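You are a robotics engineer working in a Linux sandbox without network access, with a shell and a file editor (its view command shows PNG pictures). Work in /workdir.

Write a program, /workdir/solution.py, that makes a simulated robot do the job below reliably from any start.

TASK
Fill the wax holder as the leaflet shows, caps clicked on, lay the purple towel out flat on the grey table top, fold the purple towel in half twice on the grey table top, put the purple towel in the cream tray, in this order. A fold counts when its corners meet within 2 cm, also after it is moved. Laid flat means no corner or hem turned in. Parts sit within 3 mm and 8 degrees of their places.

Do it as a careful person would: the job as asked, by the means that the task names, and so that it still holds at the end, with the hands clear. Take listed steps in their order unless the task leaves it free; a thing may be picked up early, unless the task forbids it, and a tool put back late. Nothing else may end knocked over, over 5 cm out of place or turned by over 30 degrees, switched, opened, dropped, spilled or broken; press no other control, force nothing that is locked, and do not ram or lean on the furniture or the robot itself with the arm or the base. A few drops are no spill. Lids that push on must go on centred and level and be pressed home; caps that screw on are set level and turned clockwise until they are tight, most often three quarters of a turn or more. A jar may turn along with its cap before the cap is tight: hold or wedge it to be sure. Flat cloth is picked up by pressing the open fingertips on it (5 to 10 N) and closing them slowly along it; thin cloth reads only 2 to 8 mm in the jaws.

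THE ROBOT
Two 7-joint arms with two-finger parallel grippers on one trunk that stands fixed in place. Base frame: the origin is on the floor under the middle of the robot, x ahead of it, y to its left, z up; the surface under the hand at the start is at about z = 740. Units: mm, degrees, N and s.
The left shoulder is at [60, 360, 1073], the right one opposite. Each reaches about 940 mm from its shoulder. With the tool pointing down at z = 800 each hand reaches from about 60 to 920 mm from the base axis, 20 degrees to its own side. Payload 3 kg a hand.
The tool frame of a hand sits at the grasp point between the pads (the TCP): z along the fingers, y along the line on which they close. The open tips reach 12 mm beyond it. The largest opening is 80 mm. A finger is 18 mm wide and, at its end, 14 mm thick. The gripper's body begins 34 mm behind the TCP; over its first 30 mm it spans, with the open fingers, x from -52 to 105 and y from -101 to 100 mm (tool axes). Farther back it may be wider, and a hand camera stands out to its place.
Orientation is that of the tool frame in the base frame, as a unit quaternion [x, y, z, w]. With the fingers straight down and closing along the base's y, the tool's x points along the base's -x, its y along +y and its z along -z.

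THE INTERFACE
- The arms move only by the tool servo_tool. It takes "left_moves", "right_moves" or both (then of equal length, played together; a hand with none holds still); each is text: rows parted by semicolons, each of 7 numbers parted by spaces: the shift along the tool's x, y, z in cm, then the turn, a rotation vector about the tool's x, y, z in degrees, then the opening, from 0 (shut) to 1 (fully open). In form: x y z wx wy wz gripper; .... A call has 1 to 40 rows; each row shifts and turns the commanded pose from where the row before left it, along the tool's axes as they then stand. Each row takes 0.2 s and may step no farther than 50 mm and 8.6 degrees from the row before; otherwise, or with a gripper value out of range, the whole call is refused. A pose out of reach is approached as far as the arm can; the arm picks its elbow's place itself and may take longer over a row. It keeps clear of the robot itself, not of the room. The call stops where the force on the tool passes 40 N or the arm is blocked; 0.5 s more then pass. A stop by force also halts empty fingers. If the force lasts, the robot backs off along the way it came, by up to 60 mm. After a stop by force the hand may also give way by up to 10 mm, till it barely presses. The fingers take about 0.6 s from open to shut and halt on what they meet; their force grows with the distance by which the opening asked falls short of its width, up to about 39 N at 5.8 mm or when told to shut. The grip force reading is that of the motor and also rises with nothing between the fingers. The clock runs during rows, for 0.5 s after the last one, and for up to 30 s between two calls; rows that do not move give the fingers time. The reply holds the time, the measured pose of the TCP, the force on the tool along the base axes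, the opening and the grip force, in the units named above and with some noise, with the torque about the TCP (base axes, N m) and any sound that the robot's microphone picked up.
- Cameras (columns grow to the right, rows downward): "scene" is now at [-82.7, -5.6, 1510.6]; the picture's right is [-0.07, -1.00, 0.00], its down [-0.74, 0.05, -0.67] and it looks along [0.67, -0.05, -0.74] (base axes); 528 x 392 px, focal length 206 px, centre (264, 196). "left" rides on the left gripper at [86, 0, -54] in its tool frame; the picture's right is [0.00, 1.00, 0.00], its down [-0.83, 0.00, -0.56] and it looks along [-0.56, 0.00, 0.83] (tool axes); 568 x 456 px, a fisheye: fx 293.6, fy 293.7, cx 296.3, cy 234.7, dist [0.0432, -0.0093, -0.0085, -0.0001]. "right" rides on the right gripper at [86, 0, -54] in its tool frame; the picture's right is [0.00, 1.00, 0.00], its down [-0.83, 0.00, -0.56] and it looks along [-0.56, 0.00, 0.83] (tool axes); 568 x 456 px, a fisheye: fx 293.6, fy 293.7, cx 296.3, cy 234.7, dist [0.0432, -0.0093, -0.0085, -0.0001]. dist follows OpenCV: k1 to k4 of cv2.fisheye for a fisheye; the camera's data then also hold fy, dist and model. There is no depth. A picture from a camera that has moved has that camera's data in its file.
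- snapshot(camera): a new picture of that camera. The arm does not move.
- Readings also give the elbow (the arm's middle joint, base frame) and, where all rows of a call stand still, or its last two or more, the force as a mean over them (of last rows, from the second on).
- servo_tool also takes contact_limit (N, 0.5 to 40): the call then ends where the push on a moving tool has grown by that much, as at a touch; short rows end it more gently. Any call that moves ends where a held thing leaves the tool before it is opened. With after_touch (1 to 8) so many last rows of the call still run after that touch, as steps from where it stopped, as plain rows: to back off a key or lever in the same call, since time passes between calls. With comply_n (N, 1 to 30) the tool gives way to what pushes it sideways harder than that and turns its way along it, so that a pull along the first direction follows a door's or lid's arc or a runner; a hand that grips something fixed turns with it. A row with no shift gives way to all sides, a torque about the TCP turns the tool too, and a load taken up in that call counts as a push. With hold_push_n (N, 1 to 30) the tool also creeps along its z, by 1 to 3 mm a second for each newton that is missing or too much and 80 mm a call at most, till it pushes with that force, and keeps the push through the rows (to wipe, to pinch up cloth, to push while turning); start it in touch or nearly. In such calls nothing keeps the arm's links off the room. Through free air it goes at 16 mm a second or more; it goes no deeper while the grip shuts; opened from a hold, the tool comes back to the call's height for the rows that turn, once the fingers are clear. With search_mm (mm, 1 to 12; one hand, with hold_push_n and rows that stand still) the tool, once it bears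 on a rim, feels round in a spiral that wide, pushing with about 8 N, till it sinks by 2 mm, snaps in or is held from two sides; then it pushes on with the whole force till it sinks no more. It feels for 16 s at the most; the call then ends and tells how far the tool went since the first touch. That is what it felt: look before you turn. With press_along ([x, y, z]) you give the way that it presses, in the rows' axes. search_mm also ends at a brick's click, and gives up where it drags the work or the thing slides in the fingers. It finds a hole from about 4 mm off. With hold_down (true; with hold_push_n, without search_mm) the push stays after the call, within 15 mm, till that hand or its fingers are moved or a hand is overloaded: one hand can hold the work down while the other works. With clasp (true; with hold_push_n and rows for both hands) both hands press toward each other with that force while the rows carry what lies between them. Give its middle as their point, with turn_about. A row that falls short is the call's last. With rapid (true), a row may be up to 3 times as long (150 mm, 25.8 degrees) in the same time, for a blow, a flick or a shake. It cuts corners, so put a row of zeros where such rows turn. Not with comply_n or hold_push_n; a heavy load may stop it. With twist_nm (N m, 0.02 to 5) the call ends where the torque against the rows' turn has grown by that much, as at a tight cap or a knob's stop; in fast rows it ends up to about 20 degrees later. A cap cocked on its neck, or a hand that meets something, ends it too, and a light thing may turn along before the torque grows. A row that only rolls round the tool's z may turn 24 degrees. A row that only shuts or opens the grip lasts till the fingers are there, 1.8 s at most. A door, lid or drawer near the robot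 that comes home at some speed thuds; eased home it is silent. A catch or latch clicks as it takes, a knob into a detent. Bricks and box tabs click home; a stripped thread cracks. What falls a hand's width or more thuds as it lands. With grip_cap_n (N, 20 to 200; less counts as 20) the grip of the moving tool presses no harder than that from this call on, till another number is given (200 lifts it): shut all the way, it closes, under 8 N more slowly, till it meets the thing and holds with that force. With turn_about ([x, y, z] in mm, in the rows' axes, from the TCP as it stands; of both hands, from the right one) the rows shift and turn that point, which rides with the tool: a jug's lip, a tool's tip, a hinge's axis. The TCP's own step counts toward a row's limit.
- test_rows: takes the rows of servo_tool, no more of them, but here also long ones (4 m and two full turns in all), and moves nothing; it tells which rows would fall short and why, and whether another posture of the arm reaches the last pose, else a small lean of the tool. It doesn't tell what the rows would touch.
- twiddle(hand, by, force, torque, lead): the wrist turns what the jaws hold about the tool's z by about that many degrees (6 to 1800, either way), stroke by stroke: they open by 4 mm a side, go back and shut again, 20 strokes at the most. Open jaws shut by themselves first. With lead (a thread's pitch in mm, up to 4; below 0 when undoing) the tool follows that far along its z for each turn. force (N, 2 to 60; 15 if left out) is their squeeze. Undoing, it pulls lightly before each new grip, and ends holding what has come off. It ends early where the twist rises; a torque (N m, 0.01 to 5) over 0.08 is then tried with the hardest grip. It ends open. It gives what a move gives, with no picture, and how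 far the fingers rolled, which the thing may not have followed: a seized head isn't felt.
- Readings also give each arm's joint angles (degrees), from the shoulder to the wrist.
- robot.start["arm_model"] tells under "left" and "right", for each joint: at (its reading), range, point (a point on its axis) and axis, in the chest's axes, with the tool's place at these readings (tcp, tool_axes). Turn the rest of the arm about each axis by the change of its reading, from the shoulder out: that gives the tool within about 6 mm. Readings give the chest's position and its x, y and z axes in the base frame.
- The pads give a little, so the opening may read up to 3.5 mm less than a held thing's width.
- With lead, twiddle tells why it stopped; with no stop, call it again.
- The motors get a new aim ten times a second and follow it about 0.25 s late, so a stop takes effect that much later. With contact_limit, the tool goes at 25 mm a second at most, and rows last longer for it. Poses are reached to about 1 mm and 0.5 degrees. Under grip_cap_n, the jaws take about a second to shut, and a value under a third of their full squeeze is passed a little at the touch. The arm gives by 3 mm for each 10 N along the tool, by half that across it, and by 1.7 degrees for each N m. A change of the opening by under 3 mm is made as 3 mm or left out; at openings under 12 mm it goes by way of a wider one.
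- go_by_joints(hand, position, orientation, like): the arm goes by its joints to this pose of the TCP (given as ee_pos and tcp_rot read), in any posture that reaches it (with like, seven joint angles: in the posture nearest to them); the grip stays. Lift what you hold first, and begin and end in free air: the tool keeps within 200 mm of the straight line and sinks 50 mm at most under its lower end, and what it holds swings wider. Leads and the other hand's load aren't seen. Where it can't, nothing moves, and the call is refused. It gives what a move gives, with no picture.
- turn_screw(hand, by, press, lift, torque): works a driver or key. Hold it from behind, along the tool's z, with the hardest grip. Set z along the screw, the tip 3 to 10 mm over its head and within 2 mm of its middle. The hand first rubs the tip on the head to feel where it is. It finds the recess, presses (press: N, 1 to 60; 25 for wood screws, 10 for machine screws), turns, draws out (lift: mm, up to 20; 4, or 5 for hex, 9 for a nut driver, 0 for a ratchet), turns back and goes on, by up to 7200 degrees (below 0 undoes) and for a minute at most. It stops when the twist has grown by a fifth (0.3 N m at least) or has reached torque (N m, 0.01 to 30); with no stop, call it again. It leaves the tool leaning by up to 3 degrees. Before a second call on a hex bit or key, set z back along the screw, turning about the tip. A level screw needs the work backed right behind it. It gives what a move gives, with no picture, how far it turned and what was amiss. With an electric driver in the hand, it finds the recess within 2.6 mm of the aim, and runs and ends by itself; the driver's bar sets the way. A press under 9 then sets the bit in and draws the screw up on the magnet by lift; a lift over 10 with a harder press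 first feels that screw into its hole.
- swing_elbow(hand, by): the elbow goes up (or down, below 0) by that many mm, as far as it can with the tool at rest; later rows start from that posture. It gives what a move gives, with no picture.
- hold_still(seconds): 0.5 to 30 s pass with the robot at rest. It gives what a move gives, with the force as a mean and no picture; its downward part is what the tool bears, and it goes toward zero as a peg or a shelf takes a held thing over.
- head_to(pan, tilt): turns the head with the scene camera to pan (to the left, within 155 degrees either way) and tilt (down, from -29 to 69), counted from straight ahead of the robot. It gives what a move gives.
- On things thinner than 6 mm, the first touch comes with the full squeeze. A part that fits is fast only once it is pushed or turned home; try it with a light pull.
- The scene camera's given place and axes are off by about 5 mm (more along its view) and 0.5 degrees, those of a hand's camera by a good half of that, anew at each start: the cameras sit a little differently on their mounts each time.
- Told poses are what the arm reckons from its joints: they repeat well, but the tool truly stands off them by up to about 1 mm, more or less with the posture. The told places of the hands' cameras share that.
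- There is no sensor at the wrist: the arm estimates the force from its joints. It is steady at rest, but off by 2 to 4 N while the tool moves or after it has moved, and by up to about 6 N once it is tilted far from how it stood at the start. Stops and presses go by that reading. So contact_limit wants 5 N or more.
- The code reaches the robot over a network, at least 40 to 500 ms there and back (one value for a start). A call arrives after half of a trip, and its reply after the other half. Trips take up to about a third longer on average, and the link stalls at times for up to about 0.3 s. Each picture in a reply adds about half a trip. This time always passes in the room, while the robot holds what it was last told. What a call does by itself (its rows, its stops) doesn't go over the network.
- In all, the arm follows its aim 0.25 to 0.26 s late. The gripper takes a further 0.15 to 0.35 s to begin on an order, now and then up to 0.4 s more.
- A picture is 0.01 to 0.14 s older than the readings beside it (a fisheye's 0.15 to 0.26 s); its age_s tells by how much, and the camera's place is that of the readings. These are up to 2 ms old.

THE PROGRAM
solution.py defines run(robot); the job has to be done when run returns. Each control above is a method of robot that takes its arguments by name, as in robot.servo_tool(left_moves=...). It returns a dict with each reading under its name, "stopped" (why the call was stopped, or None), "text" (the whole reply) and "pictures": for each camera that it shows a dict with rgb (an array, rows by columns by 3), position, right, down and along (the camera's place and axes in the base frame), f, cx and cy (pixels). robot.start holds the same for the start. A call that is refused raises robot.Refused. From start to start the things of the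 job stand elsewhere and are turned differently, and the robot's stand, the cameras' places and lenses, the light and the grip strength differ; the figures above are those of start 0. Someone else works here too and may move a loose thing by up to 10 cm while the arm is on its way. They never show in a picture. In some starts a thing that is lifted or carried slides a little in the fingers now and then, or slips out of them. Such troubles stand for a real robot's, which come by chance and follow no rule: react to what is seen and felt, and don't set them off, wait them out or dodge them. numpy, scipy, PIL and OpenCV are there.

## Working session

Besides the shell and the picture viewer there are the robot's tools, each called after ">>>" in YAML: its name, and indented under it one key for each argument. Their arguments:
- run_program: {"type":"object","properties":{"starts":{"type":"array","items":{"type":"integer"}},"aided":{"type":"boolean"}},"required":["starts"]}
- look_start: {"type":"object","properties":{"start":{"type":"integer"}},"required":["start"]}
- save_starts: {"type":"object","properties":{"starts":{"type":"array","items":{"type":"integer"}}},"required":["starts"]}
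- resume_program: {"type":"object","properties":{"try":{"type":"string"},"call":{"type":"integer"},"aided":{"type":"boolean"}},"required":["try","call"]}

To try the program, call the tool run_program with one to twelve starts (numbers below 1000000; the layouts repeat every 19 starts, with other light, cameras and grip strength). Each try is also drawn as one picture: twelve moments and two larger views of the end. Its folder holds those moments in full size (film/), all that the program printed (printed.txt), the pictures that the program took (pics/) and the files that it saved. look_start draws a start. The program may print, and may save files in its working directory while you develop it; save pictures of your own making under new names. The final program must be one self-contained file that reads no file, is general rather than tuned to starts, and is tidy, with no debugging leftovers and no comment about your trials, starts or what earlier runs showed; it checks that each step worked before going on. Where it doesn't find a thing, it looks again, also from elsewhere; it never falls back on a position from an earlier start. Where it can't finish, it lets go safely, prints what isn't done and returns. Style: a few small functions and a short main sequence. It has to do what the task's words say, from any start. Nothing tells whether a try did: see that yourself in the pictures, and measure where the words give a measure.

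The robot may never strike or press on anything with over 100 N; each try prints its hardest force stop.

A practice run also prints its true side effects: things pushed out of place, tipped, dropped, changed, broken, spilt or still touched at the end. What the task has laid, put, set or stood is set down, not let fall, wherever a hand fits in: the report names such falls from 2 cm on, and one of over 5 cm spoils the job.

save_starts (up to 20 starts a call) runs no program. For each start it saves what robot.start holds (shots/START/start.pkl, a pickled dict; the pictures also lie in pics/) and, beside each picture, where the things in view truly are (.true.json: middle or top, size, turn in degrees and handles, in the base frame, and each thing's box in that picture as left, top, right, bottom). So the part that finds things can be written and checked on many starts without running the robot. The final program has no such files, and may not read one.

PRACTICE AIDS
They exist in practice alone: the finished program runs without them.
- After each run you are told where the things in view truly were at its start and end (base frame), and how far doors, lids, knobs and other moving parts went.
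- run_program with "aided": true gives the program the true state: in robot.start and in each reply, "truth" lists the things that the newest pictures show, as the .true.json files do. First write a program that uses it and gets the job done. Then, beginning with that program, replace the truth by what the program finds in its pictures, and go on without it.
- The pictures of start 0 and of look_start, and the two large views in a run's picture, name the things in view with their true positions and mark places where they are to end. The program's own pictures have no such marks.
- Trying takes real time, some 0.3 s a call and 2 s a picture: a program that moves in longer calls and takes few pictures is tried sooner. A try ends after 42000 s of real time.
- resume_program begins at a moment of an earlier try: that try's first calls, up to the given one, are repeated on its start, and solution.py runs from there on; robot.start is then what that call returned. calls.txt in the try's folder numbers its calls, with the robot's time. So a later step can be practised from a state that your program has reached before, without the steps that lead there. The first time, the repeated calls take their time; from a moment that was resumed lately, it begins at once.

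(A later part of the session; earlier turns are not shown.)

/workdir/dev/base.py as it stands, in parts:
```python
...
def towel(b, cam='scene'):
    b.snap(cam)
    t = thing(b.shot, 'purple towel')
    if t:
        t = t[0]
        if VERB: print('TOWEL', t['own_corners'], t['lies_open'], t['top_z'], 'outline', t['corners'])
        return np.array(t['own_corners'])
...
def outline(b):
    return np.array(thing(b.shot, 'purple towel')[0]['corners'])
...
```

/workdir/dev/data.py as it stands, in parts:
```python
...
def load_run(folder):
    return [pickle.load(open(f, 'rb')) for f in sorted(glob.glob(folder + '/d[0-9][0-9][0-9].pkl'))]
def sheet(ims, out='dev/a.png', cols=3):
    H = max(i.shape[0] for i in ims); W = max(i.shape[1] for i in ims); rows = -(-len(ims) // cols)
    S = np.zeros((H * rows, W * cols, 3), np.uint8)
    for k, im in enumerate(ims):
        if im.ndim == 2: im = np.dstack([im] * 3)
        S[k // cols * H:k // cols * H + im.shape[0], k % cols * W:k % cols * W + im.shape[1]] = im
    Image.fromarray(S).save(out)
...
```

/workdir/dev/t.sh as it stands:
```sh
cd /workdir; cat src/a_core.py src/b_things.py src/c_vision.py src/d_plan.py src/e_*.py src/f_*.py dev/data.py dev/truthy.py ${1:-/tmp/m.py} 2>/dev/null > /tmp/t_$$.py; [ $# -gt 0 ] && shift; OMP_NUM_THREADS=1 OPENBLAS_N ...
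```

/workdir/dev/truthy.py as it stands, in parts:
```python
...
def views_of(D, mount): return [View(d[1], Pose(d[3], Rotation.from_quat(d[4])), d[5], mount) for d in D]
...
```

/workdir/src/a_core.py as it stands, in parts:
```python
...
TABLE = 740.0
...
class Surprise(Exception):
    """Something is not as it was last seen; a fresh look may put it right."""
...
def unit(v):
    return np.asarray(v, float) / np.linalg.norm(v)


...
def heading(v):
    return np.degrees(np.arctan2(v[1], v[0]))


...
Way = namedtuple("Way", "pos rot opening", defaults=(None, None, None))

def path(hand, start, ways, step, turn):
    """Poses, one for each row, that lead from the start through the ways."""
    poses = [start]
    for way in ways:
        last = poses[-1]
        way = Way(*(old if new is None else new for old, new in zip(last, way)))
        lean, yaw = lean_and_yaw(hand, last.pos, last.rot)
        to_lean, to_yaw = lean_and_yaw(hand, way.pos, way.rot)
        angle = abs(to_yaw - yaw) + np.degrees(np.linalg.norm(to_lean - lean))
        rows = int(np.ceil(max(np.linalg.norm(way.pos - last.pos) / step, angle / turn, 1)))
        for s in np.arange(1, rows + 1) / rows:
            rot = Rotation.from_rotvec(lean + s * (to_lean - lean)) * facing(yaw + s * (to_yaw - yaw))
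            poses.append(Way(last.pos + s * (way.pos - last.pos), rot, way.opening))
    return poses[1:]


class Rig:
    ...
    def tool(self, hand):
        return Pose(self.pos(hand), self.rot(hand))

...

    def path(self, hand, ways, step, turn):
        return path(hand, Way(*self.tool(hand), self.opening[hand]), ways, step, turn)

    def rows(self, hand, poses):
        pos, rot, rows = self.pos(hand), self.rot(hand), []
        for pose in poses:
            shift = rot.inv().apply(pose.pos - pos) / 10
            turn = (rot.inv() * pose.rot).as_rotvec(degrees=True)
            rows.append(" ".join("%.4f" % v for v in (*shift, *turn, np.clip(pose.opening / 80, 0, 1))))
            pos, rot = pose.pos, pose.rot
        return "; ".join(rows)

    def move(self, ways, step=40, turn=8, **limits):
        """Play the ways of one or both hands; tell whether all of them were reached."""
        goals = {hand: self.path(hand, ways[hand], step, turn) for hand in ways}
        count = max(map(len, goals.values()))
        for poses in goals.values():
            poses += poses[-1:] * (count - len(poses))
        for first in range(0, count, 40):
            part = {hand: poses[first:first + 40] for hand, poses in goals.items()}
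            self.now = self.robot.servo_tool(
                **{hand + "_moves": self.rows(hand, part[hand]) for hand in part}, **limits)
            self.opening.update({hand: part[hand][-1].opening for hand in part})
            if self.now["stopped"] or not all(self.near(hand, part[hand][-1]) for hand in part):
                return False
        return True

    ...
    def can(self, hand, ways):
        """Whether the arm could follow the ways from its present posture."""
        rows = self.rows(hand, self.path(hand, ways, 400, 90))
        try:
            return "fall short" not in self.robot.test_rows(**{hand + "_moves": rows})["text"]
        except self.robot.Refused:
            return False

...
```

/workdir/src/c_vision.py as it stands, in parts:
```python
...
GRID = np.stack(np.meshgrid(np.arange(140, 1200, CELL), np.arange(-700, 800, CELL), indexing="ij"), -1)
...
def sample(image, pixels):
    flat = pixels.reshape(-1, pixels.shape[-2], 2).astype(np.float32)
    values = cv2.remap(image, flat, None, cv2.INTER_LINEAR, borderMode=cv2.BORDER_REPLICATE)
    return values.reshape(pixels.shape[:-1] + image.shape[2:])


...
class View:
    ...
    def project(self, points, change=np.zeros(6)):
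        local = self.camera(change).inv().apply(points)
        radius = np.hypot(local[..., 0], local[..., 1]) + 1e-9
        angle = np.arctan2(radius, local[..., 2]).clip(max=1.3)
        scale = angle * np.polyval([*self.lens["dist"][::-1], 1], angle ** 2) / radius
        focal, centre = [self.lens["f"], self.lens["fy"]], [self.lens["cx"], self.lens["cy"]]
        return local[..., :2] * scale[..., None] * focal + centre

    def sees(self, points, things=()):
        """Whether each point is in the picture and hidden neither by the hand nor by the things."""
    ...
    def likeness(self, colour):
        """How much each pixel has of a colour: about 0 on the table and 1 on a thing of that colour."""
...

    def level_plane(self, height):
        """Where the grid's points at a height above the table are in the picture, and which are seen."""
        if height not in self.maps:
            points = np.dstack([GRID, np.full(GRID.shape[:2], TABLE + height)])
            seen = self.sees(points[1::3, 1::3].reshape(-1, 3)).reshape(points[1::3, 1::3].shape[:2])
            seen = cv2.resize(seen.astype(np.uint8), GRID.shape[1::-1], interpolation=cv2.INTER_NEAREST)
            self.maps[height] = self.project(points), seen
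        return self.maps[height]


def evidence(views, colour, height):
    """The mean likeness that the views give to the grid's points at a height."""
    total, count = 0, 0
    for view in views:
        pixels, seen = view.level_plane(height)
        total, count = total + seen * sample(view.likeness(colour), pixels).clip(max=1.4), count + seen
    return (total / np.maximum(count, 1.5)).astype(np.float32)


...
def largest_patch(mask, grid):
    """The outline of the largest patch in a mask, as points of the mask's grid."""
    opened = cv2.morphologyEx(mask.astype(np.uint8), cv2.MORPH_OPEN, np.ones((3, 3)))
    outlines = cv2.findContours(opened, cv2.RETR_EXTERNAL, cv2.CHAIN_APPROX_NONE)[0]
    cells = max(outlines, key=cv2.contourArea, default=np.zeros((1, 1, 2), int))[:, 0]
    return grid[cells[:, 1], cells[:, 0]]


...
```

```bash
cd /workdir && cat dev/cl.py dev/e2.py dev/e3.py dev/e13.py; sed -n 1,104p dev/base.py | grep -n "def \|class " 
```

```text
VERB = False
def run_no():
    import os
    return int(os.getcwd().split('/')[-1].split('_')[0])
def rep(b, tag, cam='left'):
    c = towel(b, cam); l = b.last
    if c is None: c = towel(b, 'scene')
    print(tag, 'L', np.round(l['left_ee_pos']).astype(int), l['left_grip_width'], 'R', np.round(l['right_ee_pos']).astype(int), l['right_grip_width'], 'STOP' if l['stopped'] else '', 'own', str(c.astype(int).tolist()).replace(' ', ''), 'outl', str(sort4(outline(b))[:, :2].astype(int).tolist()).replace(' ', ''), 'spread %.0f' % max(np.linalg.norm((p - q)[:2]) for p in c for q in c))
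    return c
def scoop(b, aims, w, tau, push=8, z0=752):
    z = z0 + (w / 2 + 14) * np.sin(np.radians(tau))
    b.go(**{h: [([p[0], p[1], 840], R, w / 80), ([p[0], p[1], 790], R), ([p[0], p[1], z + 4], R, None, 4)] for h, (p, R) in aims.items()})
    still(b, list(aims), w / 80, w / 80, 4, hold_push_n=push)
    for k in range(3):
        still(b, list(aims), w / 80, 0, 1, hold_push_n=push)
        if not b.last['stopped']: break
def both(b, pts, L=0, **kw):
    b.go(left=[([p[0], p[2], p[4]], side('left', p[5], L), p[6]) for p in pts], right=[([p[1], p[3], p[4]], side('right', p[5], L), p[6]) for p in pts], **kw)
def fold(b, ay, T, D, W, drag, short, dy, rise, zend, endp, push=8, L=0, z0=752):
    towel(b, 'right')
    FR, FL, NL, NR = sort4(outline(b))
    u = unit((NL - NR) * [1, 1, 0])
    pl = NL + [D, 0, 0] - ay * u; pr = NR + [D, 0, 0] + ay * u
    b.go(left=[([pl[0], pl[1] + 60, 900], side('left', T, L))], right=[([pr[0], pr[1] - 60, 900], side('right', T, L))])
    scoop(b, {'left': (pl, side('left', T, L)), 'right': (pr, side('right', T, L))}, W, T, push, z0)
    rep(b, 'scooped'); b.snap('right')
    yl, yr = pl[1], pr[1]; x0 = pl[0] - drag
    both(b, [(pl[0], pr[0], yl, yr, 776, T, 0), (x0, x0, yl, yr, 776, T, 0)], L, step=15)
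    c = rep(b, 'dragged'); b.snap('right')
    FR, FL, NL, NR = sort4(outline(b))
    Xl, Xr = FL[0] - short[0], FR[0] - short[1]
    pts = []
    for a in np.linspace(0, 1, 9)[1:]:
        pts.append((x0 + (Xl - x0) * a, x0 + (Xr - x0) * a, yl + a * (FL[1] - ay - yl + dy), yr + a * (FR[1] + ay - yr + dy), 776 + (zend - 776) * a + rise * np.sin(np.pi * a), T + (endp - T) * a, 0))
    both(b, pts, L, step=16); rep(b, 'over'); b.snap('right')
    still(b, ['left', 'right'], 0, 0.5, 1)
    p = pts[-1]
    both(b, [(p[0] + 20, p[1] + 20, p[2], p[3], 850, endp, .5)], L, step=15)
    rep(b, 'end')
    b.go(left=[([470, 220, 950], down(-50, 10), 1)], right=[([590, -50, 920], down(0, -20), 1)])
    rep(b, 'view', 'right')
def spin(b, to, by=97):
    towel(b, 'right')
    FR, FL, NL, NR = o = sort4(outline(b)); m = o.mean(0)
    v = unit(((FL + NL) - (FR + NR)) * [1, 1, 0])
    yaw = np.degrees(np.arctan2(v[1], v[0])) - 90
    b.go(left=[([450, 280, 950], down(-50, 10))], right=[([m[0], m[1], 850], down(yaw), 1), ([m[0], m[1], 785], down(yaw)), ([m[0], m[1], 762], down(yaw), None, 3)])
    still(b, ['right'], 1, 1, 3, hold_push_n=4)
    z = b.pose('right')[0][2]
    b.go(right=[([*to, z], down(by))], turn=6, hold_push_n=4)
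    b.go(right=[([*to, 850], down(by)), ([560, -50, 950], down(0, -20), 1)])
    rep(b, 'spun', 'right')
def carry(b, tray, T=6, D=20, W=56, off=0):
    rep(b, 'before', 'right')
    FR, FL, NL, NR = sort4(outline(b))
    p = (NL + NR) / 2 + [D, off, 0]
    R = side('right', T, 0)
    b.go(left=[([450, 280, 950], down(-50, 10))], right=[([p[0], p[1], 900], R)])
    scoop(b, {'right': (p, R)}, W, T, 8, 757)
    rep(b, 'scooped')
    b.go(right=[([p[0] + 40, p[1], 830], R), ([p[0] + 100, p[1], 950], R)], step=20)
    rep(b, 'hanging')
    R = down(0)
    x, y = tray
    b.go(right=[([x, y - 55, 950], R)], step=25, turn=6)
    rep(b, 'over')
    b.go(right=[([x, y - 55, 900], R), ([x, y - 25, 850], R), ([x, y + 15, 800], R), ([x, y + 45, 775], R)], step=15)
    rep(b, 'down'); b.snap('right')
    still(b, ['right'], 0, 0.5, 1)
    b.go(right=[([x, y + 50, 850], R), ([x, y, 930], down(0, -20), 1)], step=20)
    rep(b, 'end', 'right')
def carry_corner(b, tray, inset=28):
    c = rep(b, 'before', 'right')
    m = c.mean(0)
    p = m + inset * unit([-1, -1, 0])
    R = down(45)
    b.go(left=[([450, 280, 950], down(-50, 10))], right=[([p[0], p[1], 900], R)])
    scoop(b, {'right': (p, R)}, 80, 0, 6, 752)
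    rep(b, 'scooped'); b.snap('right')
    d = unit([-148, -204, 0]); p[2] = 0
    b.go(right=[(p + 5 * d + [0, 0, 800], R), (p + 50 * d + [0, 0, 900], R), (p + 130 * d + [0, 0, 1020], R)], step=20)
    rep(b, 'hanging'); b.snap('scene')
    R = down(-45); d = unit([-204, 148, 0])
    e = np.array([tray[0] + 82, tray[1] - 54, 0])
    b.go(right=[(e + 175 * d + [0, 0, 1020], R)], step=25, turn=6)
    rep(b, 'over'); b.snap('scene')
    b.go(right=[(e + 175 * d + [0, 0, 980], R), (e + 110 * d + [0, 0, 910], R), (e + 40 * d + [0, 0, 830], R), (e + [0, 0, 768], R)], step=15)
    rep(b, 'down'); b.snap('right')
    still(b, ['right'], 0, 0.8, 1)
    b.go(right=[(e + [0, 0, 850], R), ([*tray, 930], down(0, -20), 1)], step=20)
    rep(b, 'end', 'right')
def carry_edge(b, tray, T=8, D=16, W=64, along=45):
    c = rep(b, 'before', 'right')
    m = c.mean(0)
    p = m + [-along, -D, 0]
    R = down(0) * Rot.from_euler('x', T, degrees=True)
    assert R.apply([0, 0, 1])[1] < 0
    b.go(left=[([450, 280, 950], down(-50, 10))], right=[([p[0], p[1], 900], R)])
    scoop(b, {'right': (p, R)}, W, T, 10, 753)
    rep(b, 'scooped'); b.snap('right')
    d = unit([0, -1, 0]); p[2] = 0
    b.go(right=[(p + 5 * d + [0, 0, 800], R), (p + 50 * d + [0, 0, 900], R), (p + 110 * d + [0, 0, 990], R)], step=20)
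    rep(b, 'hanging'); b.snap('scene')
    R = down(90); d = unit([1, 0, 0])
    e = np.array([tray[0] - 75, tray[1] + 74 - along, 0])
    b.go(right=[(e + 140 * d + [0, 0, 990], R)], step=25, turn=6)
    rep(b, 'over'); b.snap('scene')
    b.go(right=[(e + 140 * d + [0, 0, 940], R), (e + 90 * d + [0, 0, 890], R), (e + 35 * d + [0, 0, 825], R), (e + [0, 0, 775], R)], step=15)
    rep(b, 'down'); b.snap('right')
    still(b, ['right'], 0, 0.6, 1)
    b.go(right=[(e + [-10, 0, 850], R), ([*tray, 930], down(0, -20), 1)], step=20)
    rep(b, 'end', 'right')
def run(robot):
    b = Bot(robot)
    c = towel(b)
    A, B = c[2], c[3]
    pa = A + [-12, -18, 0]; pb = B + [24, -3, 0]
    Ra, Rb = down(-30), down(0)
    b.go(left=[([pa[0], pa[1], 1000], Ra, 0.6), ([pa[0], pa[1], 800], Ra, 0.6)], right=[([pb[0], pb[1] - 200, 1000], Rb)])
    b.snap('left')
    b.go(left=[([pa[0], pa[1], 745], Ra)], contact_limit=6); extra(b.last)
    b.snap('left')
    still(b, ['left'], 0.6, 0, 10, hold_push_n=7)
    b.snap('left')
    b.go(left=[([pa[0], pa[1], 800], Ra)])
    towel(b, 'left')
    b.go(left=[([pa[0], pa[1]+60, 830], Ra)])
    c = towel(b); B = c[3]; pb = B + [24, -3, 0]
    b.go(right=[([pb[0], pb[1], 900], Rb, 0.6), ([pb[0], pb[1], 790], Rb, 0.6)])
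    b.snap('right')
    b.go(right=[([pb[0], pb[1], 745], Rb)], contact_limit=6); extra(b.last)
    b.snap('right')
    still(b, ['right'], 0.6, 0, 10, hold_push_n=7)
    b.snap('right')
    b.go(right=[([pb[0], pb[1], 830], Rb)])
    towel(b, 'right')
    b.go(left=[([600, 80, 950], down(0)), ([550, 50, 1100], down(0))], right=[([480, -130, 950], down(0)), ([550, -200, 1100], down(0))], step=20)
    towel(b); b.snap('left'); b.snap('right')
def run(robot):
    b = Bot(robot)
    b.grip = {'left': 0, 'right': 0}
    w = 256; y = -70
    def both(pts, **kw):
        b.go(left=[([x, y + w / 2, z], down(0, p)) for x, z, p in pts], right=[([x, y - w / 2, z], down(0, p)) for x, z, p in pts], **kw)
    both([(600, 1200, 0), (810, 1170, 20)], step=20)
    towel(b)
    both([(790, 1125, 20), (640, 960, 10)], step=15)
    towel(b)
    both([(500, 820, 0), (430, 765, 0)], step=15)
    towel(b); b.snap('left'); b.snap('right')
    still(b, ['left', 'right'], 0, 0.4, 4)
    towel(b, 'left'); b.snap('right')
    both([(430, 850, 0)], step=15)
    b.go(left=[([520, 150, 1050], down(0, 0), 1)], right=[([600, -70, 1050], down(0, -20), 1)])
    towel(b, 'right'); b.snap('left')
def run(robot):
    b = Bot(robot)
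    b.go(left=[([470, 220, 950], down(-50, 10), 1)], right=[([590, -50, 1000], down(0, -20), 1)])
    fold(b, 36, 0, 14, 48, 120, (35, 35), -13, 110, 770, 0, 7, z0=754)
    spin(b, (580, -50), 101)
    fold(b, 28, 6, 18, 52, 40, (34, 34), 0, 85, 788, -15)
6:def down(yaw=0.0, pitch=0.0, roll=0.0):
11:class Bot:
12:    def __init__(s, robot):
15:    def pose(s, h):
17:    def path(s, h, way, step=45, turn=8):
28:    def text(s, h, path):
34:    def go(s, left=None, right=None, step=45, turn=8, **kw):
46:    def snap(s, cam):
52:def thing(reply, name):
54:def towel(b, cam='scene'):
61:def start_no():
64:def unit(v):
66:def still(b, hands, g0, g1, n, **kw):
74:def extra(r):
78:def shut(b, hands, g0, n=3):
84:def turn(yaw=0, pitch=0):
86:def outline(b):
88:def side(h, pitch, lean):
90:def sort4(o):
93:def shove(b, y_mid, x_near, z=762):
```

```bash
cd /workdir && cat > /tmp/m.py <<'E'
ims=[]
for run in sorted(glob.glob('runs/036*')):
    D = load_run(run)[-4:]; V = views_of(D, D[-1][6])
    ims.append(V[0].rgb.clip(0,255).astype(np.uint8)[::-1,::-1][20:420,60:480])
    if run.endswith('134'): print([t for t in D[0][2] if 'towel' in t['name']])
sheet(ims,cols=4)
E
sh dev/t.sh
```

```text
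[{'name': 'purple towel', 'centre': [679.0, -7.0, 767.0], 'corners': [[756.0, -64.0, 751.0], [805.0, 86.0, 746.0], [561.0, 55.0, 745.0], [595.0, -49.0, 743.0]], 'top_z': 818.0, 'own_corners': [[595.0, -49.0, 743.0], [712.0, -18.0, 744.0], [817.0, 75.0, 755.0], [561.0, 55.0, 745.0]], 'lies_open': 0.28}]
```

View /workdir/dev/a.png

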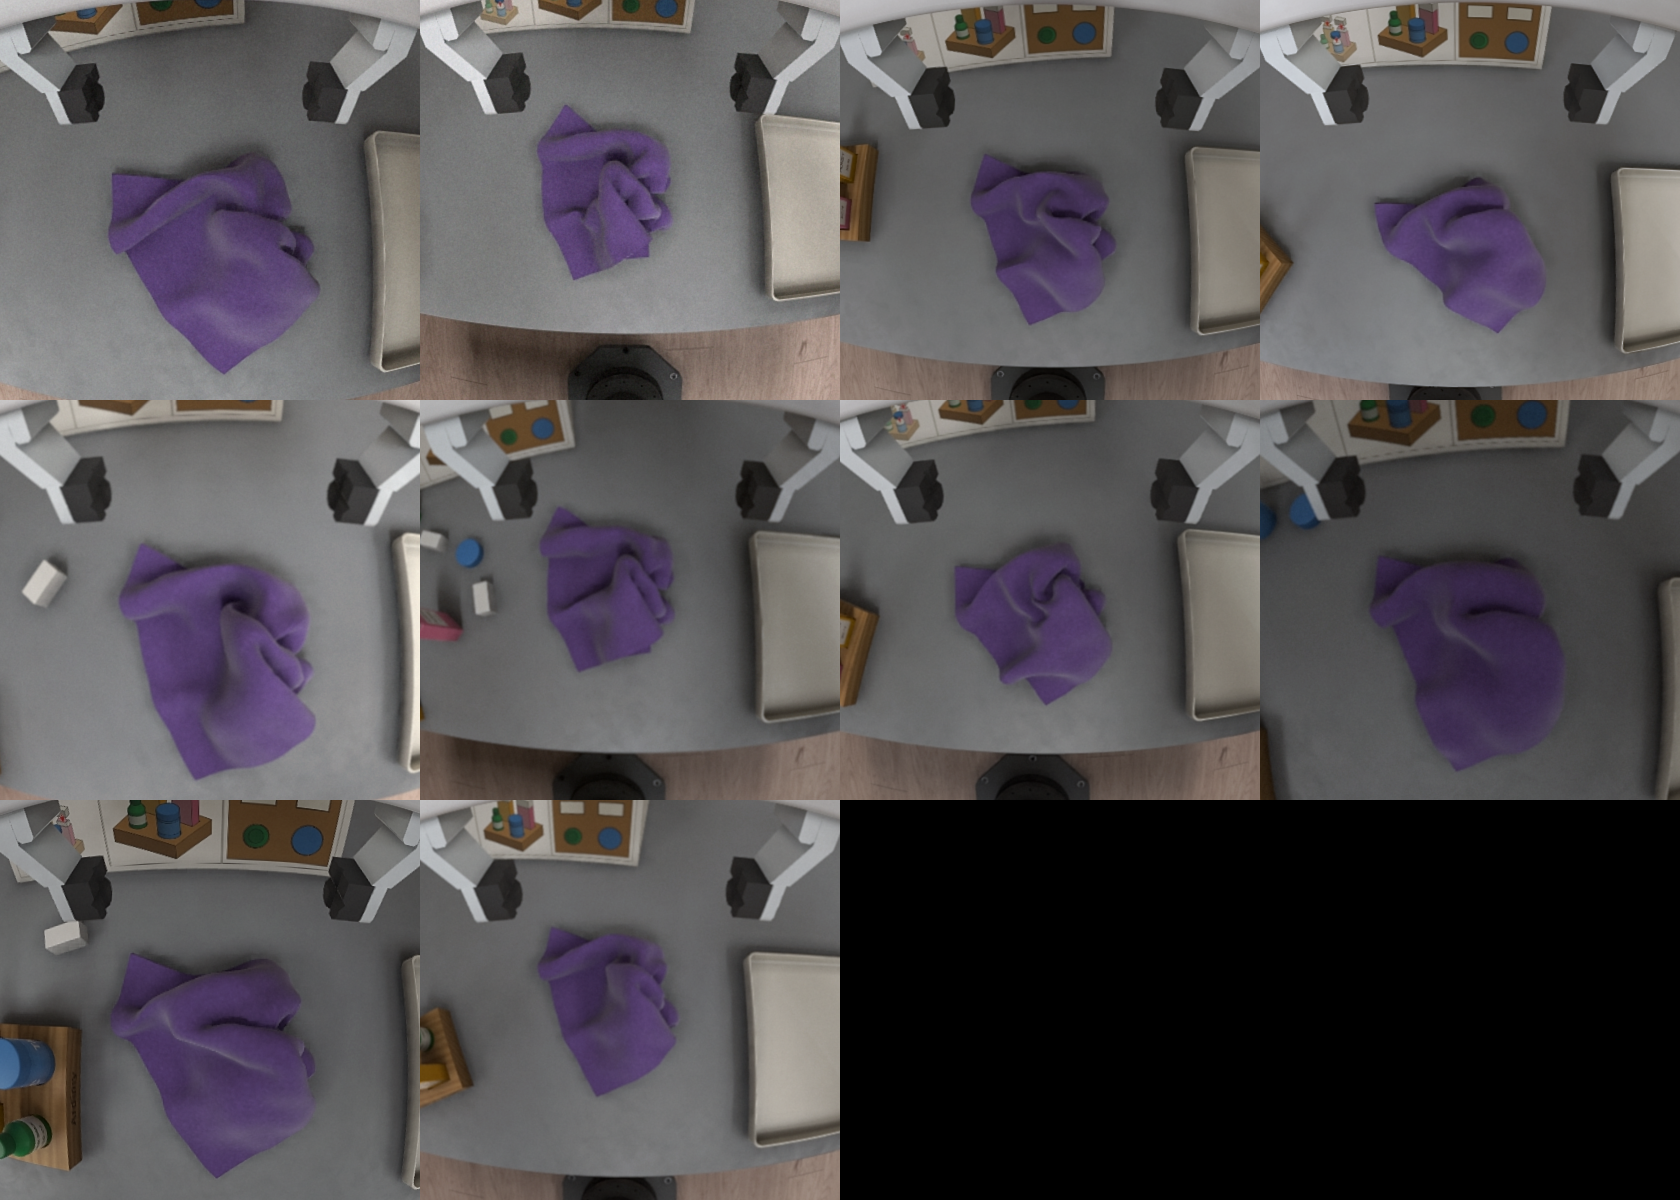

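```bash
cd /workdir && python3 - <<'E'
s=open('src/c_vision.py').read()
a=s.index('    def level_plane'); b=s.index('def evidence')
s=s[:a]+'''    def level_plane(self, grid, height):
        """Where a grid's points at a height above the table are in the picture, and which are seen."""
        key = (*grid[0, 0], height)
        if key not in self.maps:
            points = np.dstack([grid, np.full(grid.shape[:2], TABLE + height)])
            seen = self.sees(points[1::3, 1::3].reshape(-1, 3)).reshape(points[1::3, 1::3].shape[:2])
            seen = cv2.resize(seen.astype(np.uint8), grid.shape[1::-1], interpolation=cv2.INTER_NEAREST)
            self.maps[key] = self.project(points), seen
        return self.maps[key]


'''+s[b:]
s=s.replace("view.level_plane(height)","view.level_plane(GRID, height)")
open('src/c_vision.py','w').write(s)

s=open('src/a_core.py').read()
s=s.replace('''def path(hand, start, ways, step, turn):''','''def path(hand, start, ways, step, turn, least_rows=1):''').replace("angle / turn, 1)))","angle / turn, least_rows)))")
a=s.index("    def path(self, hand"); b=s.index("    def rows(self")
s=s[:a]+'''    def paths(self, ways, step, turn):
        """For each hand the poses that lead through its ways; the hands arrive at each way together."""
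        poses = {hand: [Way(*self.tool(hand), self.opening[hand])] for hand in ways}
        for stops in zip(*ways.values()):
            rows = max(len(path(hand, poses[hand][-1], [stop], step, turn)) for hand, stop in zip(ways, stops))
            for hand, stop in zip(ways, stops):
                poses[hand] += path(hand, poses[hand][-1], [stop], step, turn, rows)
        return {hand: poses[hand][1:] for hand in ways}

'''+s[b:]
s=s.replace('''        goals = {hand: self.path(hand, ways[hand], step, turn) for hand in ways}
        count = max(map(len, goals.values()))
        for poses in goals.values():
            poses += poses[-1:] * (count - len(poses))
        for first in range(0, count, 40):
''','''        goals = self.paths(ways, step, turn)
        for first in range(0, max(map(len, goals.values())), 40):
''')
s=s.replace("self.rows(hand, self.path(hand, ways, 400, 90))","self.rows(hand, self.paths({hand: ways}, 400, 90)[hand])")
open('src/a_core.py','w').write(s)
E
cat > src/f_sight.py <<'E'


# ---------------------------------------------------------------- seeing the towel

TOWEL_LENGTH, TOWEL_WIDTH = 409.0, 296.0
Tip = namedtuple("Tip", "bluntness index point outward")


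def towel_outline(views, middle, height):
    """The towel's outline at a height above the table, counter-clockwise, a point for each millimetre."""
    grid = middle + 1.5 * np.stack(np.mgrid[-260:260, -260:260], -1)
    cloth = np.full(grid.shape[:2], 2.0)
    for view in views:
        pixels, seen = view.level_plane(grid, height)
        cloth = np.where(seen, np.minimum(cloth, sample(view.likeness("purple"), pixels)), cloth)
    points = largest_patch(ndimage.binary_closing((cloth > 0.5) & (cloth < 2), iterations=2), grid)
    if len(points) < 100:
        raise Surprise("the towel is not in view")
    points = ndimage.gaussian_filter1d(points, 1.2, axis=0, mode="wrap")
    points = points[::int(np.sign(cv2.contourArea(points.astype(np.float32), oriented=True)))]
    run = np.r_[0, np.cumsum(np.linalg.norm(np.diff(points, axis=0), axis=1))]
    return np.stack([np.interp(np.arange(run[-1] + 1), run, column) for column in points.T], 1)


def angles_of(outline, arm):
    """The inner angle at each point of an outline, between the points an arm's length before and after."""
    before, after = (np.roll(outline, by, 0) - outline for by in (arm, -arm))
    return (heading(before.T) - heading(after.T)) % 360


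def tips_of(outline):
    """The places where an outline looks like a corner of the towel: sharp and about square."""
    bluntness = angles_of(outline, 8) + abs(angles_of(outline, 22) - 85) / 2
    tips = []
    for index in np.flatnonzero((bluntness == ndimage.minimum_filter1d(bluntness, 41, mode="wrap")) & (bluntness < 175)):
        sides = np.take(outline, [index - 24, index + 24], 0, mode="wrap") - outline[index]
        tips.append(Tip(bluntness[index], index, outline[index], -unit(unit(sides[0]) + unit(sides[1]))))
    return tips
E
cat > /tmp/m.py <<'E'
ims=[]
for run in sorted(glob.glob('runs/036*')):
    D = load_run(run)[-4:]; V = views_of(D, D[-1][6])
    t=[t for d in D for t in d[2] if 'towel' in t['name']]
    if not t: print(run,'no truth'); continue
    t=t[0]; own=np.array(t['own_corners']); m=np.array(t['centre'][:2])
    o = towel_outline([V[1],V[3]], m, 6); T=tips_of(o)
    print(run, 'z', own[:,2], ' '.join('%.0f@%d:c%d/%.0f'%(p.bluntness,p.index,np.linalg.norm(own[:,:2]-p.point,axis=1).argmin(),np.linalg.norm(own[:,:2]-p.point,axis=1).min()) for p in T), len(o))
    im=np.full((400,400,3),255,np.uint8); P=lambda p:tuple((200-(np.array(p[:2])-m)[::-1]).astype(int).tolist())
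    for p in o: im[P(p)[::-1]]=0
    for k,c in enumerate(own): cv2.putText(im,str(k),P(c),0,0.5,(0,0,255)); cv2.circle(im,P(c),2,(0,0,255))
    for p in T: cv2.line(im,P(p.point),P(p.point+15*p.outward),(255,0,0)); cv2.putText(im,'%.0f'%p.bluntness,P(p.point+25*p.outward),0,0.4,(255,0,0))
    ims.append(im)
sheet(ims,cols=4)
E
sh dev/t.sh
```

```text
runs/036_start133 z [743. 742. 756. 744.] 151@132:c0/18 158@191:c0/60 143@316:c1/70 130@350:c1/59 101@491:c2/1 155@576:c2/82 130@754:c3/3 755
runs/036_start134 z [743. 744. 755. 745.] 149@106:c0/4 150@167:c0/54 112@456:c2/1 113@735:c3/3 737
runs/036_start136 z [743. 744. 754. 744.] 159@173:c0/50 153@259:c1/67 101@459:c2/2 133@725:c3/4 730
runs/036_start137 z [743. 743. 756. 743.] 171@62:c0/33 135@286:c1/70 102@445:c2/2 138@713:c3/2 715
runs/036_start139 z [743. 744. 756. 746.] 168@140:c0/30 142@202:c0/72 116@478:c2/2 174@542:c2/62 121@749:c3/3 753
runs/036_start140 z [743. 743. 748. 745.] 149@128:c0/23 144@179:c0/58 110@480:c2/1 125@746:c3/3 751
runs/036_start141 z [743. 743. 754. 744.] 151@193:c0/66 167@287:c1/64 109@459:c2/2 126@650:c3/64 132@723:c3/4 728
runs/036_start143 z [743. 743. 754. 743.] 132@307:c1/66 106@457:c2/1 168@521:c2/61 125@717:c3/3 720
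runs/036_start145 z [743. 744. 754. 743.] 170@168:c0/45 154@261:c1/62 151@294:c1/63 146@334:c1/56 99@464:c2/2 175@550:c2/84 132@740:c3/2 743
runs/036_start147 z [743. 744. 756. 745.] 162@129:c0/23 160@176:c0/54 169@253:c1/65 167@292:c1/67 100@461:c2/3 130@729:c3/3 733
```

View /workdir/dev/a.png

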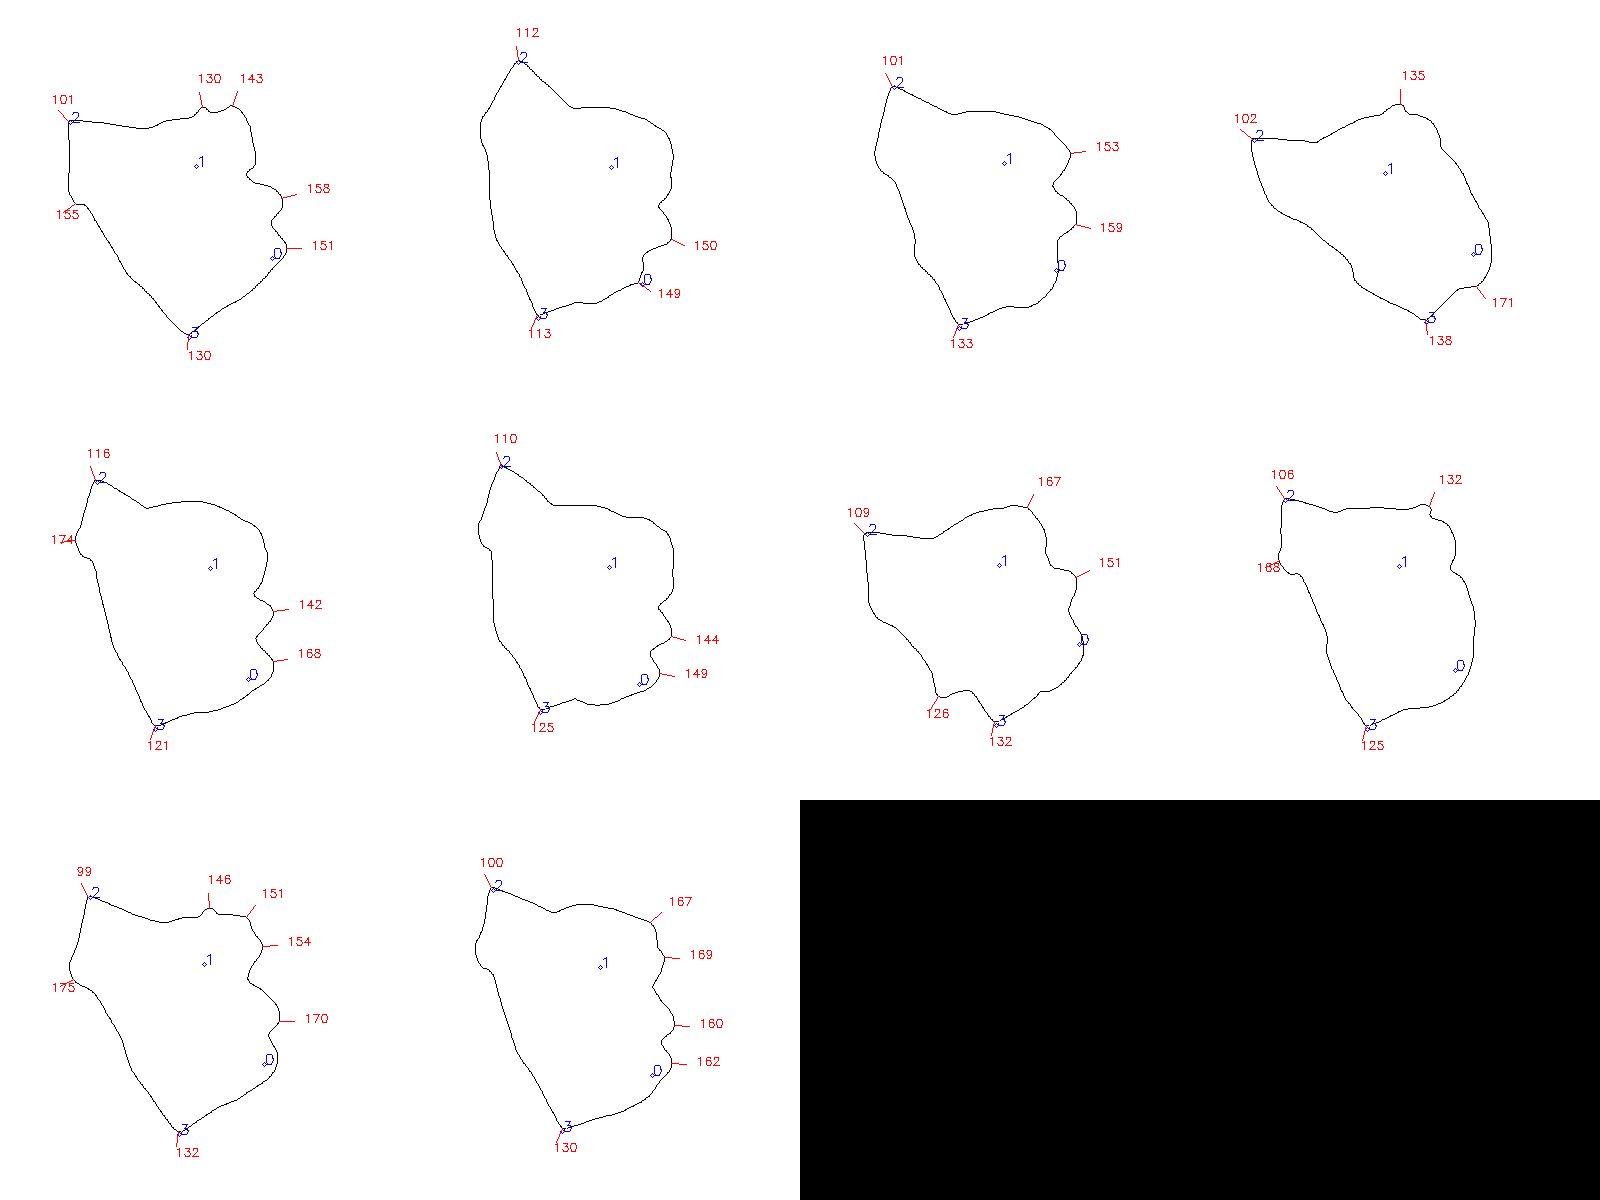

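```bash
cd /workdir && python3 - <<'E'
s=open('src/f_sight.py').read()
a=s.index('def angles_of')
s=s[:a]+'''def tip_at(outline, index):
    """Judge a point of an outline as a corner of the towel: two straight hems that meet about square."""
    hems = [np.take(outline, index + way * np.arange(6, 40), 0, mode="wrap") - outline[index] for way in (1, -1)]
    doubt, runs = 0, []
    for hem in hems:
        run = unit(hem[17:].mean(0) - hem[:17].mean(0))
        aside = hem @ [run[1], -run[0]]
        doubt, runs = doubt + 6 * aside.std() + 2 * abs(aside.mean()), runs + [run]
    angle = (heading(runs[1]) - heading(runs[0])) % 360
    return Tip(doubt + abs(angle - 86) / 2, index, outline[index], -unit(runs[0] + runs[1]))


def tips_of(outline):
    """The places where an outline may show a corner of the towel."""
    tips = [tip_at(outline, index) for index in range(len(outline))]
    doubts = np.array([tip.doubt for tip in tips])
    return [tips[i] for i in np.flatnonzero(doubts == ndimage.minimum_filter1d(doubts, 51, mode="wrap")) if doubts[i] < 50]
'''
s=s.replace('"bluntness index','"doubt index')
open('src/f_sight.py','w').write(s)
E
sed -i 's/bluntness/doubt/g; s/m, 6)/m, 4)/' /tmp/m.py; sh dev/t.sh
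```

```text
runs/036_start133 z [743. 742. 756. 744.] 44@68:c0/45 24@127:c0/16 38@191:c0/60 37@308:c1/71 14@493:c2/2 41@565:c2/71 42@667:c3/90 15@756:c3/2 759
runs/036_start134 z [743. 744. 755. 745.] 48@61:c0/46 41@106:c0/3 27@168:c0/55 39@282:c1/65 42@345:c1/59 16@457:c2/1 38@531:c2/73 47@608:c1/126 40@647:c3/91 10@735:c3/3 740
runs/036_start136 z [743. 744. 754. 744.] 42@79:c0/39 41@110:c0/11 34@182:c0/56 27@262:c1/67 41@301:c1/56 48@342:c1/50 12@464:c2/3 36@536:c2/72 40@652:c3/81 12@731:c3/3 736
runs/036_start137 z [743. 743. 756. 743.] 41@70:c0/30 42@133:c0/35 49@190:c1/77 45@250:c1/70 46@289:c1/71 49@343:c1/61 15@449:c2/4 40@521:c2/69 40@643:c3/75 16@718:c3/1 719
runs/036_start139 z [743. 744. 756. 746.] 45@77:c0/32 29@132:c0/26 41@203:c0/70 36@304:c1/62 42@373:c1/70 17@480:c2/3 37@548:c2/64 49@617:c1/114 43@664:c3/91 13@753:c3/2 756
runs/036_start140 z [743. 743. 748. 745.] 44@63:c0/38 32@116:c0/16 41@180:c0/60 42@290:c1/68 45@373:c1/63 21@483:c2/1 43@549:c2/65 48@626:c1/121 41@662:c3/89 15@749:c3/3 757
runs/036_start141 z [743. 743. 754. 744.] 48@75:c0/44 39@113:c0/12 32@197:c0/68 33@292:c1/64 41@347:c1/58 15@464:c2/3 37@544:c2/78 21@657:c3/64 14@731:c3/3 735
runs/036_start143 z [743. 743. 754. 743.] 46@93:c0/23 45@127:c0/19 44@178:c0/61 49@264:c1/63 14@457:c2/2 38@522:c2/63 47@641:c3/78 46@678:c3/41 16@717:c3/3 722
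runs/036_start145 z [743. 744. 754. 743.] 49@69:c0/41 39@117:c0/13 41@184:c0/58 31@264:c1/61 36@300:c1/63 9@469:c2/2 32@548:c2/77 44@672:c3/76 12@749:c3/2 750
runs/036_start147 z [743. 744. 756. 745.] 42@84:c0/23 36@122:c0/21 40@182:c0/61 32@290:c1/68 46@359:c1/64 15@462:c2/3 39@527:c2/63 49@601:c1/107 43@642:c3/90 15@730:c3/2 738
```

```bash
cd /workdir && sed -n '6,10p;66,92p' dev/base.py; cat > /tmp/m.py <<'E'
exec(open('dev/p2.py').read())
E
cat dev/p2.py; sh dev/t.sh
```

```text
def down(yaw=0.0, pitch=0.0, roll=0.0):
    """Tool orientation: fingers down, yaw about base z, pitch>0 points the fingers forward."""
    return (Rot.from_euler('z', yaw, degrees=True) * Rot.from_euler('y', -pitch, degrees=True)
            * Rot.from_euler('x', roll, degrees=True) * Rot.from_quat([0, 1, 0, 0]))

def still(b, hands, g0, g1, n, **kw):
    rows = '; '.join('0 0 0 0 0 0 %.3f' % g for g in np.linspace(g0, g1, n + 1)[1:])
    t = time.time()
    b.last = b.r.servo_tool(**{h + '_moves': rows for h in hands}, **kw)
    for h in hands:
        b.grip[h] = g1
        if VERB: print("still", h, b.last[h + '_ee_pos'], 'F', b.last[h + '_contact_force'], 'w', b.last[h + '_grip_width'], b.last[h + '_gripper_force'], 't', b.last['time'], 'real %.1f' % (time.time() - t), b.last['stopped'])
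    extra(b.last)
def extra(r):
    known = ('time', 'left_', 'right_', 'chest', 'head pan', 'left joints', 'right joints', 'stops so far')
    e = [l for l in r['text'].split('\n') if not l.startswith(known)]
    if e: print('   >>', e)
def shut(b, hands, g0, n=3):
    still(b, hands, g0, g0, 3, hold_push_n=7)
    for k in range(3):
        still(b, hands, g0, 0, n, hold_push_n=7)
        if not b.last['stopped']: break
        g0, n = 0, 1
def turn(yaw=0, pitch=0):
    return down(0, pitch) * down().inv() * down(yaw)
def outline(b):
    return np.array(thing(b.shot, 'purple towel')[0]['corners'])
def side(h, pitch, lean):
    return turn(-90 if h == 'left' else 90, pitch) * Rot.from_euler('y', -lean, degrees=True)
def sort4(o):
    o = o[np.argsort(o[:, 0])]; n = o[:2][np.argsort(o[:2, 1])]; f = o[2:][np.argsort(o[2:, 1])]
    return np.array([f[0], f[1], n[1], n[0]])
exec(open('dev/p1.py').read().split("if sys.argv")[0])
import os
for s in range(19):
    b = bench_of(s)
    T = {t['name']: t for f in glob.glob('shots/%d/pics/*.true.json' % s) for t in json.load(open(f))['things']}
    top = T['grey table top']['top']; front, ty = top[0] - 365, top[1]
    for p in b.parts: p.placed = True
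    H = b.holder.apply(HOLDER.skin)
    P = np.concatenate([(b.holder * p.seat).apply(p.kind.skin) for p in b.parts])
    lf = ''
    if b.leaflet is not None:
        c = b.leaflet.apply([[-96.5, -210, 0], [-96.5, 210, 0]]); lf = 'leaflet foot right (%d,%d) left (%d,%d)' % (c[0, 0] - front, c[0, 1], c[1, 0] - front, c[1, 1])
    print('s%-2d front %d ty %4d tray_left %4d holder ymin %d (room %d) x %d..%d parts ymin %d' % (s, front, ty, ty - 217.5, H[:, 1].min(), H[:, 1].min() - ty + 217.5, H[:, 0].min() - front, H[:, 0].max() - front, P[:, 1].min()), lf)
s0  front 395 ty  -50 tray_left -267 holder ymin 245 (room 512) x 24..148 parts ymin 261 leaflet foot right (471,-130) left (413,285)
s1  front 495 ty    0 tray_left -217 holder ymin 327 (room 545) x 27..164 parts ymin 345 
s2  front 195 ty  -50 tray_left -267 holder ymin 224 (room 492) x 44..197 parts ymin 244 leaflet foot right (483,-127) left (512,291)
s3  front 445 ty    0 tray_left -217 holder ymin 270 (room 487) x 164..312 parts ymin 288 
s4  front 445 ty -100 tray_left -317 holder ymin 171 (room 489) x 50..243 parts ymin 196 
s5  front 345 ty -150 tray_left -367 holder ymin 197 (room 564) x 57..234 parts ymin 225 leaflet foot right (465,-232) left (465,188)
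s6  front 295 ty   50 tray_left -167 holder ymin 313 (room 480) x 9..133 parts ymin 329 leaflet foot right (474,-43) left (460,376)
s7  front 495 ty  -50 tray_left -267 holder ymin 394 (room 662) x 56..229 parts ymin 416 
s8  front 495 ty  -50 tray_left -267 holder ymin 188 (room 455) x 41..218 parts ymin 210 
s9  front 445 ty    0 tray_left -217 holder ymin 237 (room 455) x 18..155 parts ymin 256 
s10 front 395 ty -100 tray_left -317 holder ymin 152 (room 470) x 7..134 parts ymin 169 
s11 front 445 ty   50 tray_left -167 holder ymin 291 (room 459) x 52..211 parts ymin 321 
s12 front 295 ty  -50 tray_left -267 holder ymin 101 (room 369) x 77..228 parts ymin 116 leaflet foot right (412,-195) left (420,224)
s13 front 395 ty -100 tray_left -317 holder ymin 177 (room 495) x 11..182 parts ymin 204 
s14 front 445 ty    0 tray_left -217 holder ymin 184 (room 401) x 54..227 parts ymin 206 
s15 front 295 ty    0 tray_left -217 holder ymin 464 (room 682) x 112..273 parts ymin 487 
s16 front 395 ty -100 tray_left -317 holder ymin 240 (room 558) x 13..178 parts ymin 266 
s17 front 295 ty   50 tray_left -167 holder ymin 310 (room 478) x 20..169 parts ymin 333 
s18 front 445 ty    0 tray_left -217 holder ymin 183 (room 401) x 16..151 parts ymin 202 
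```

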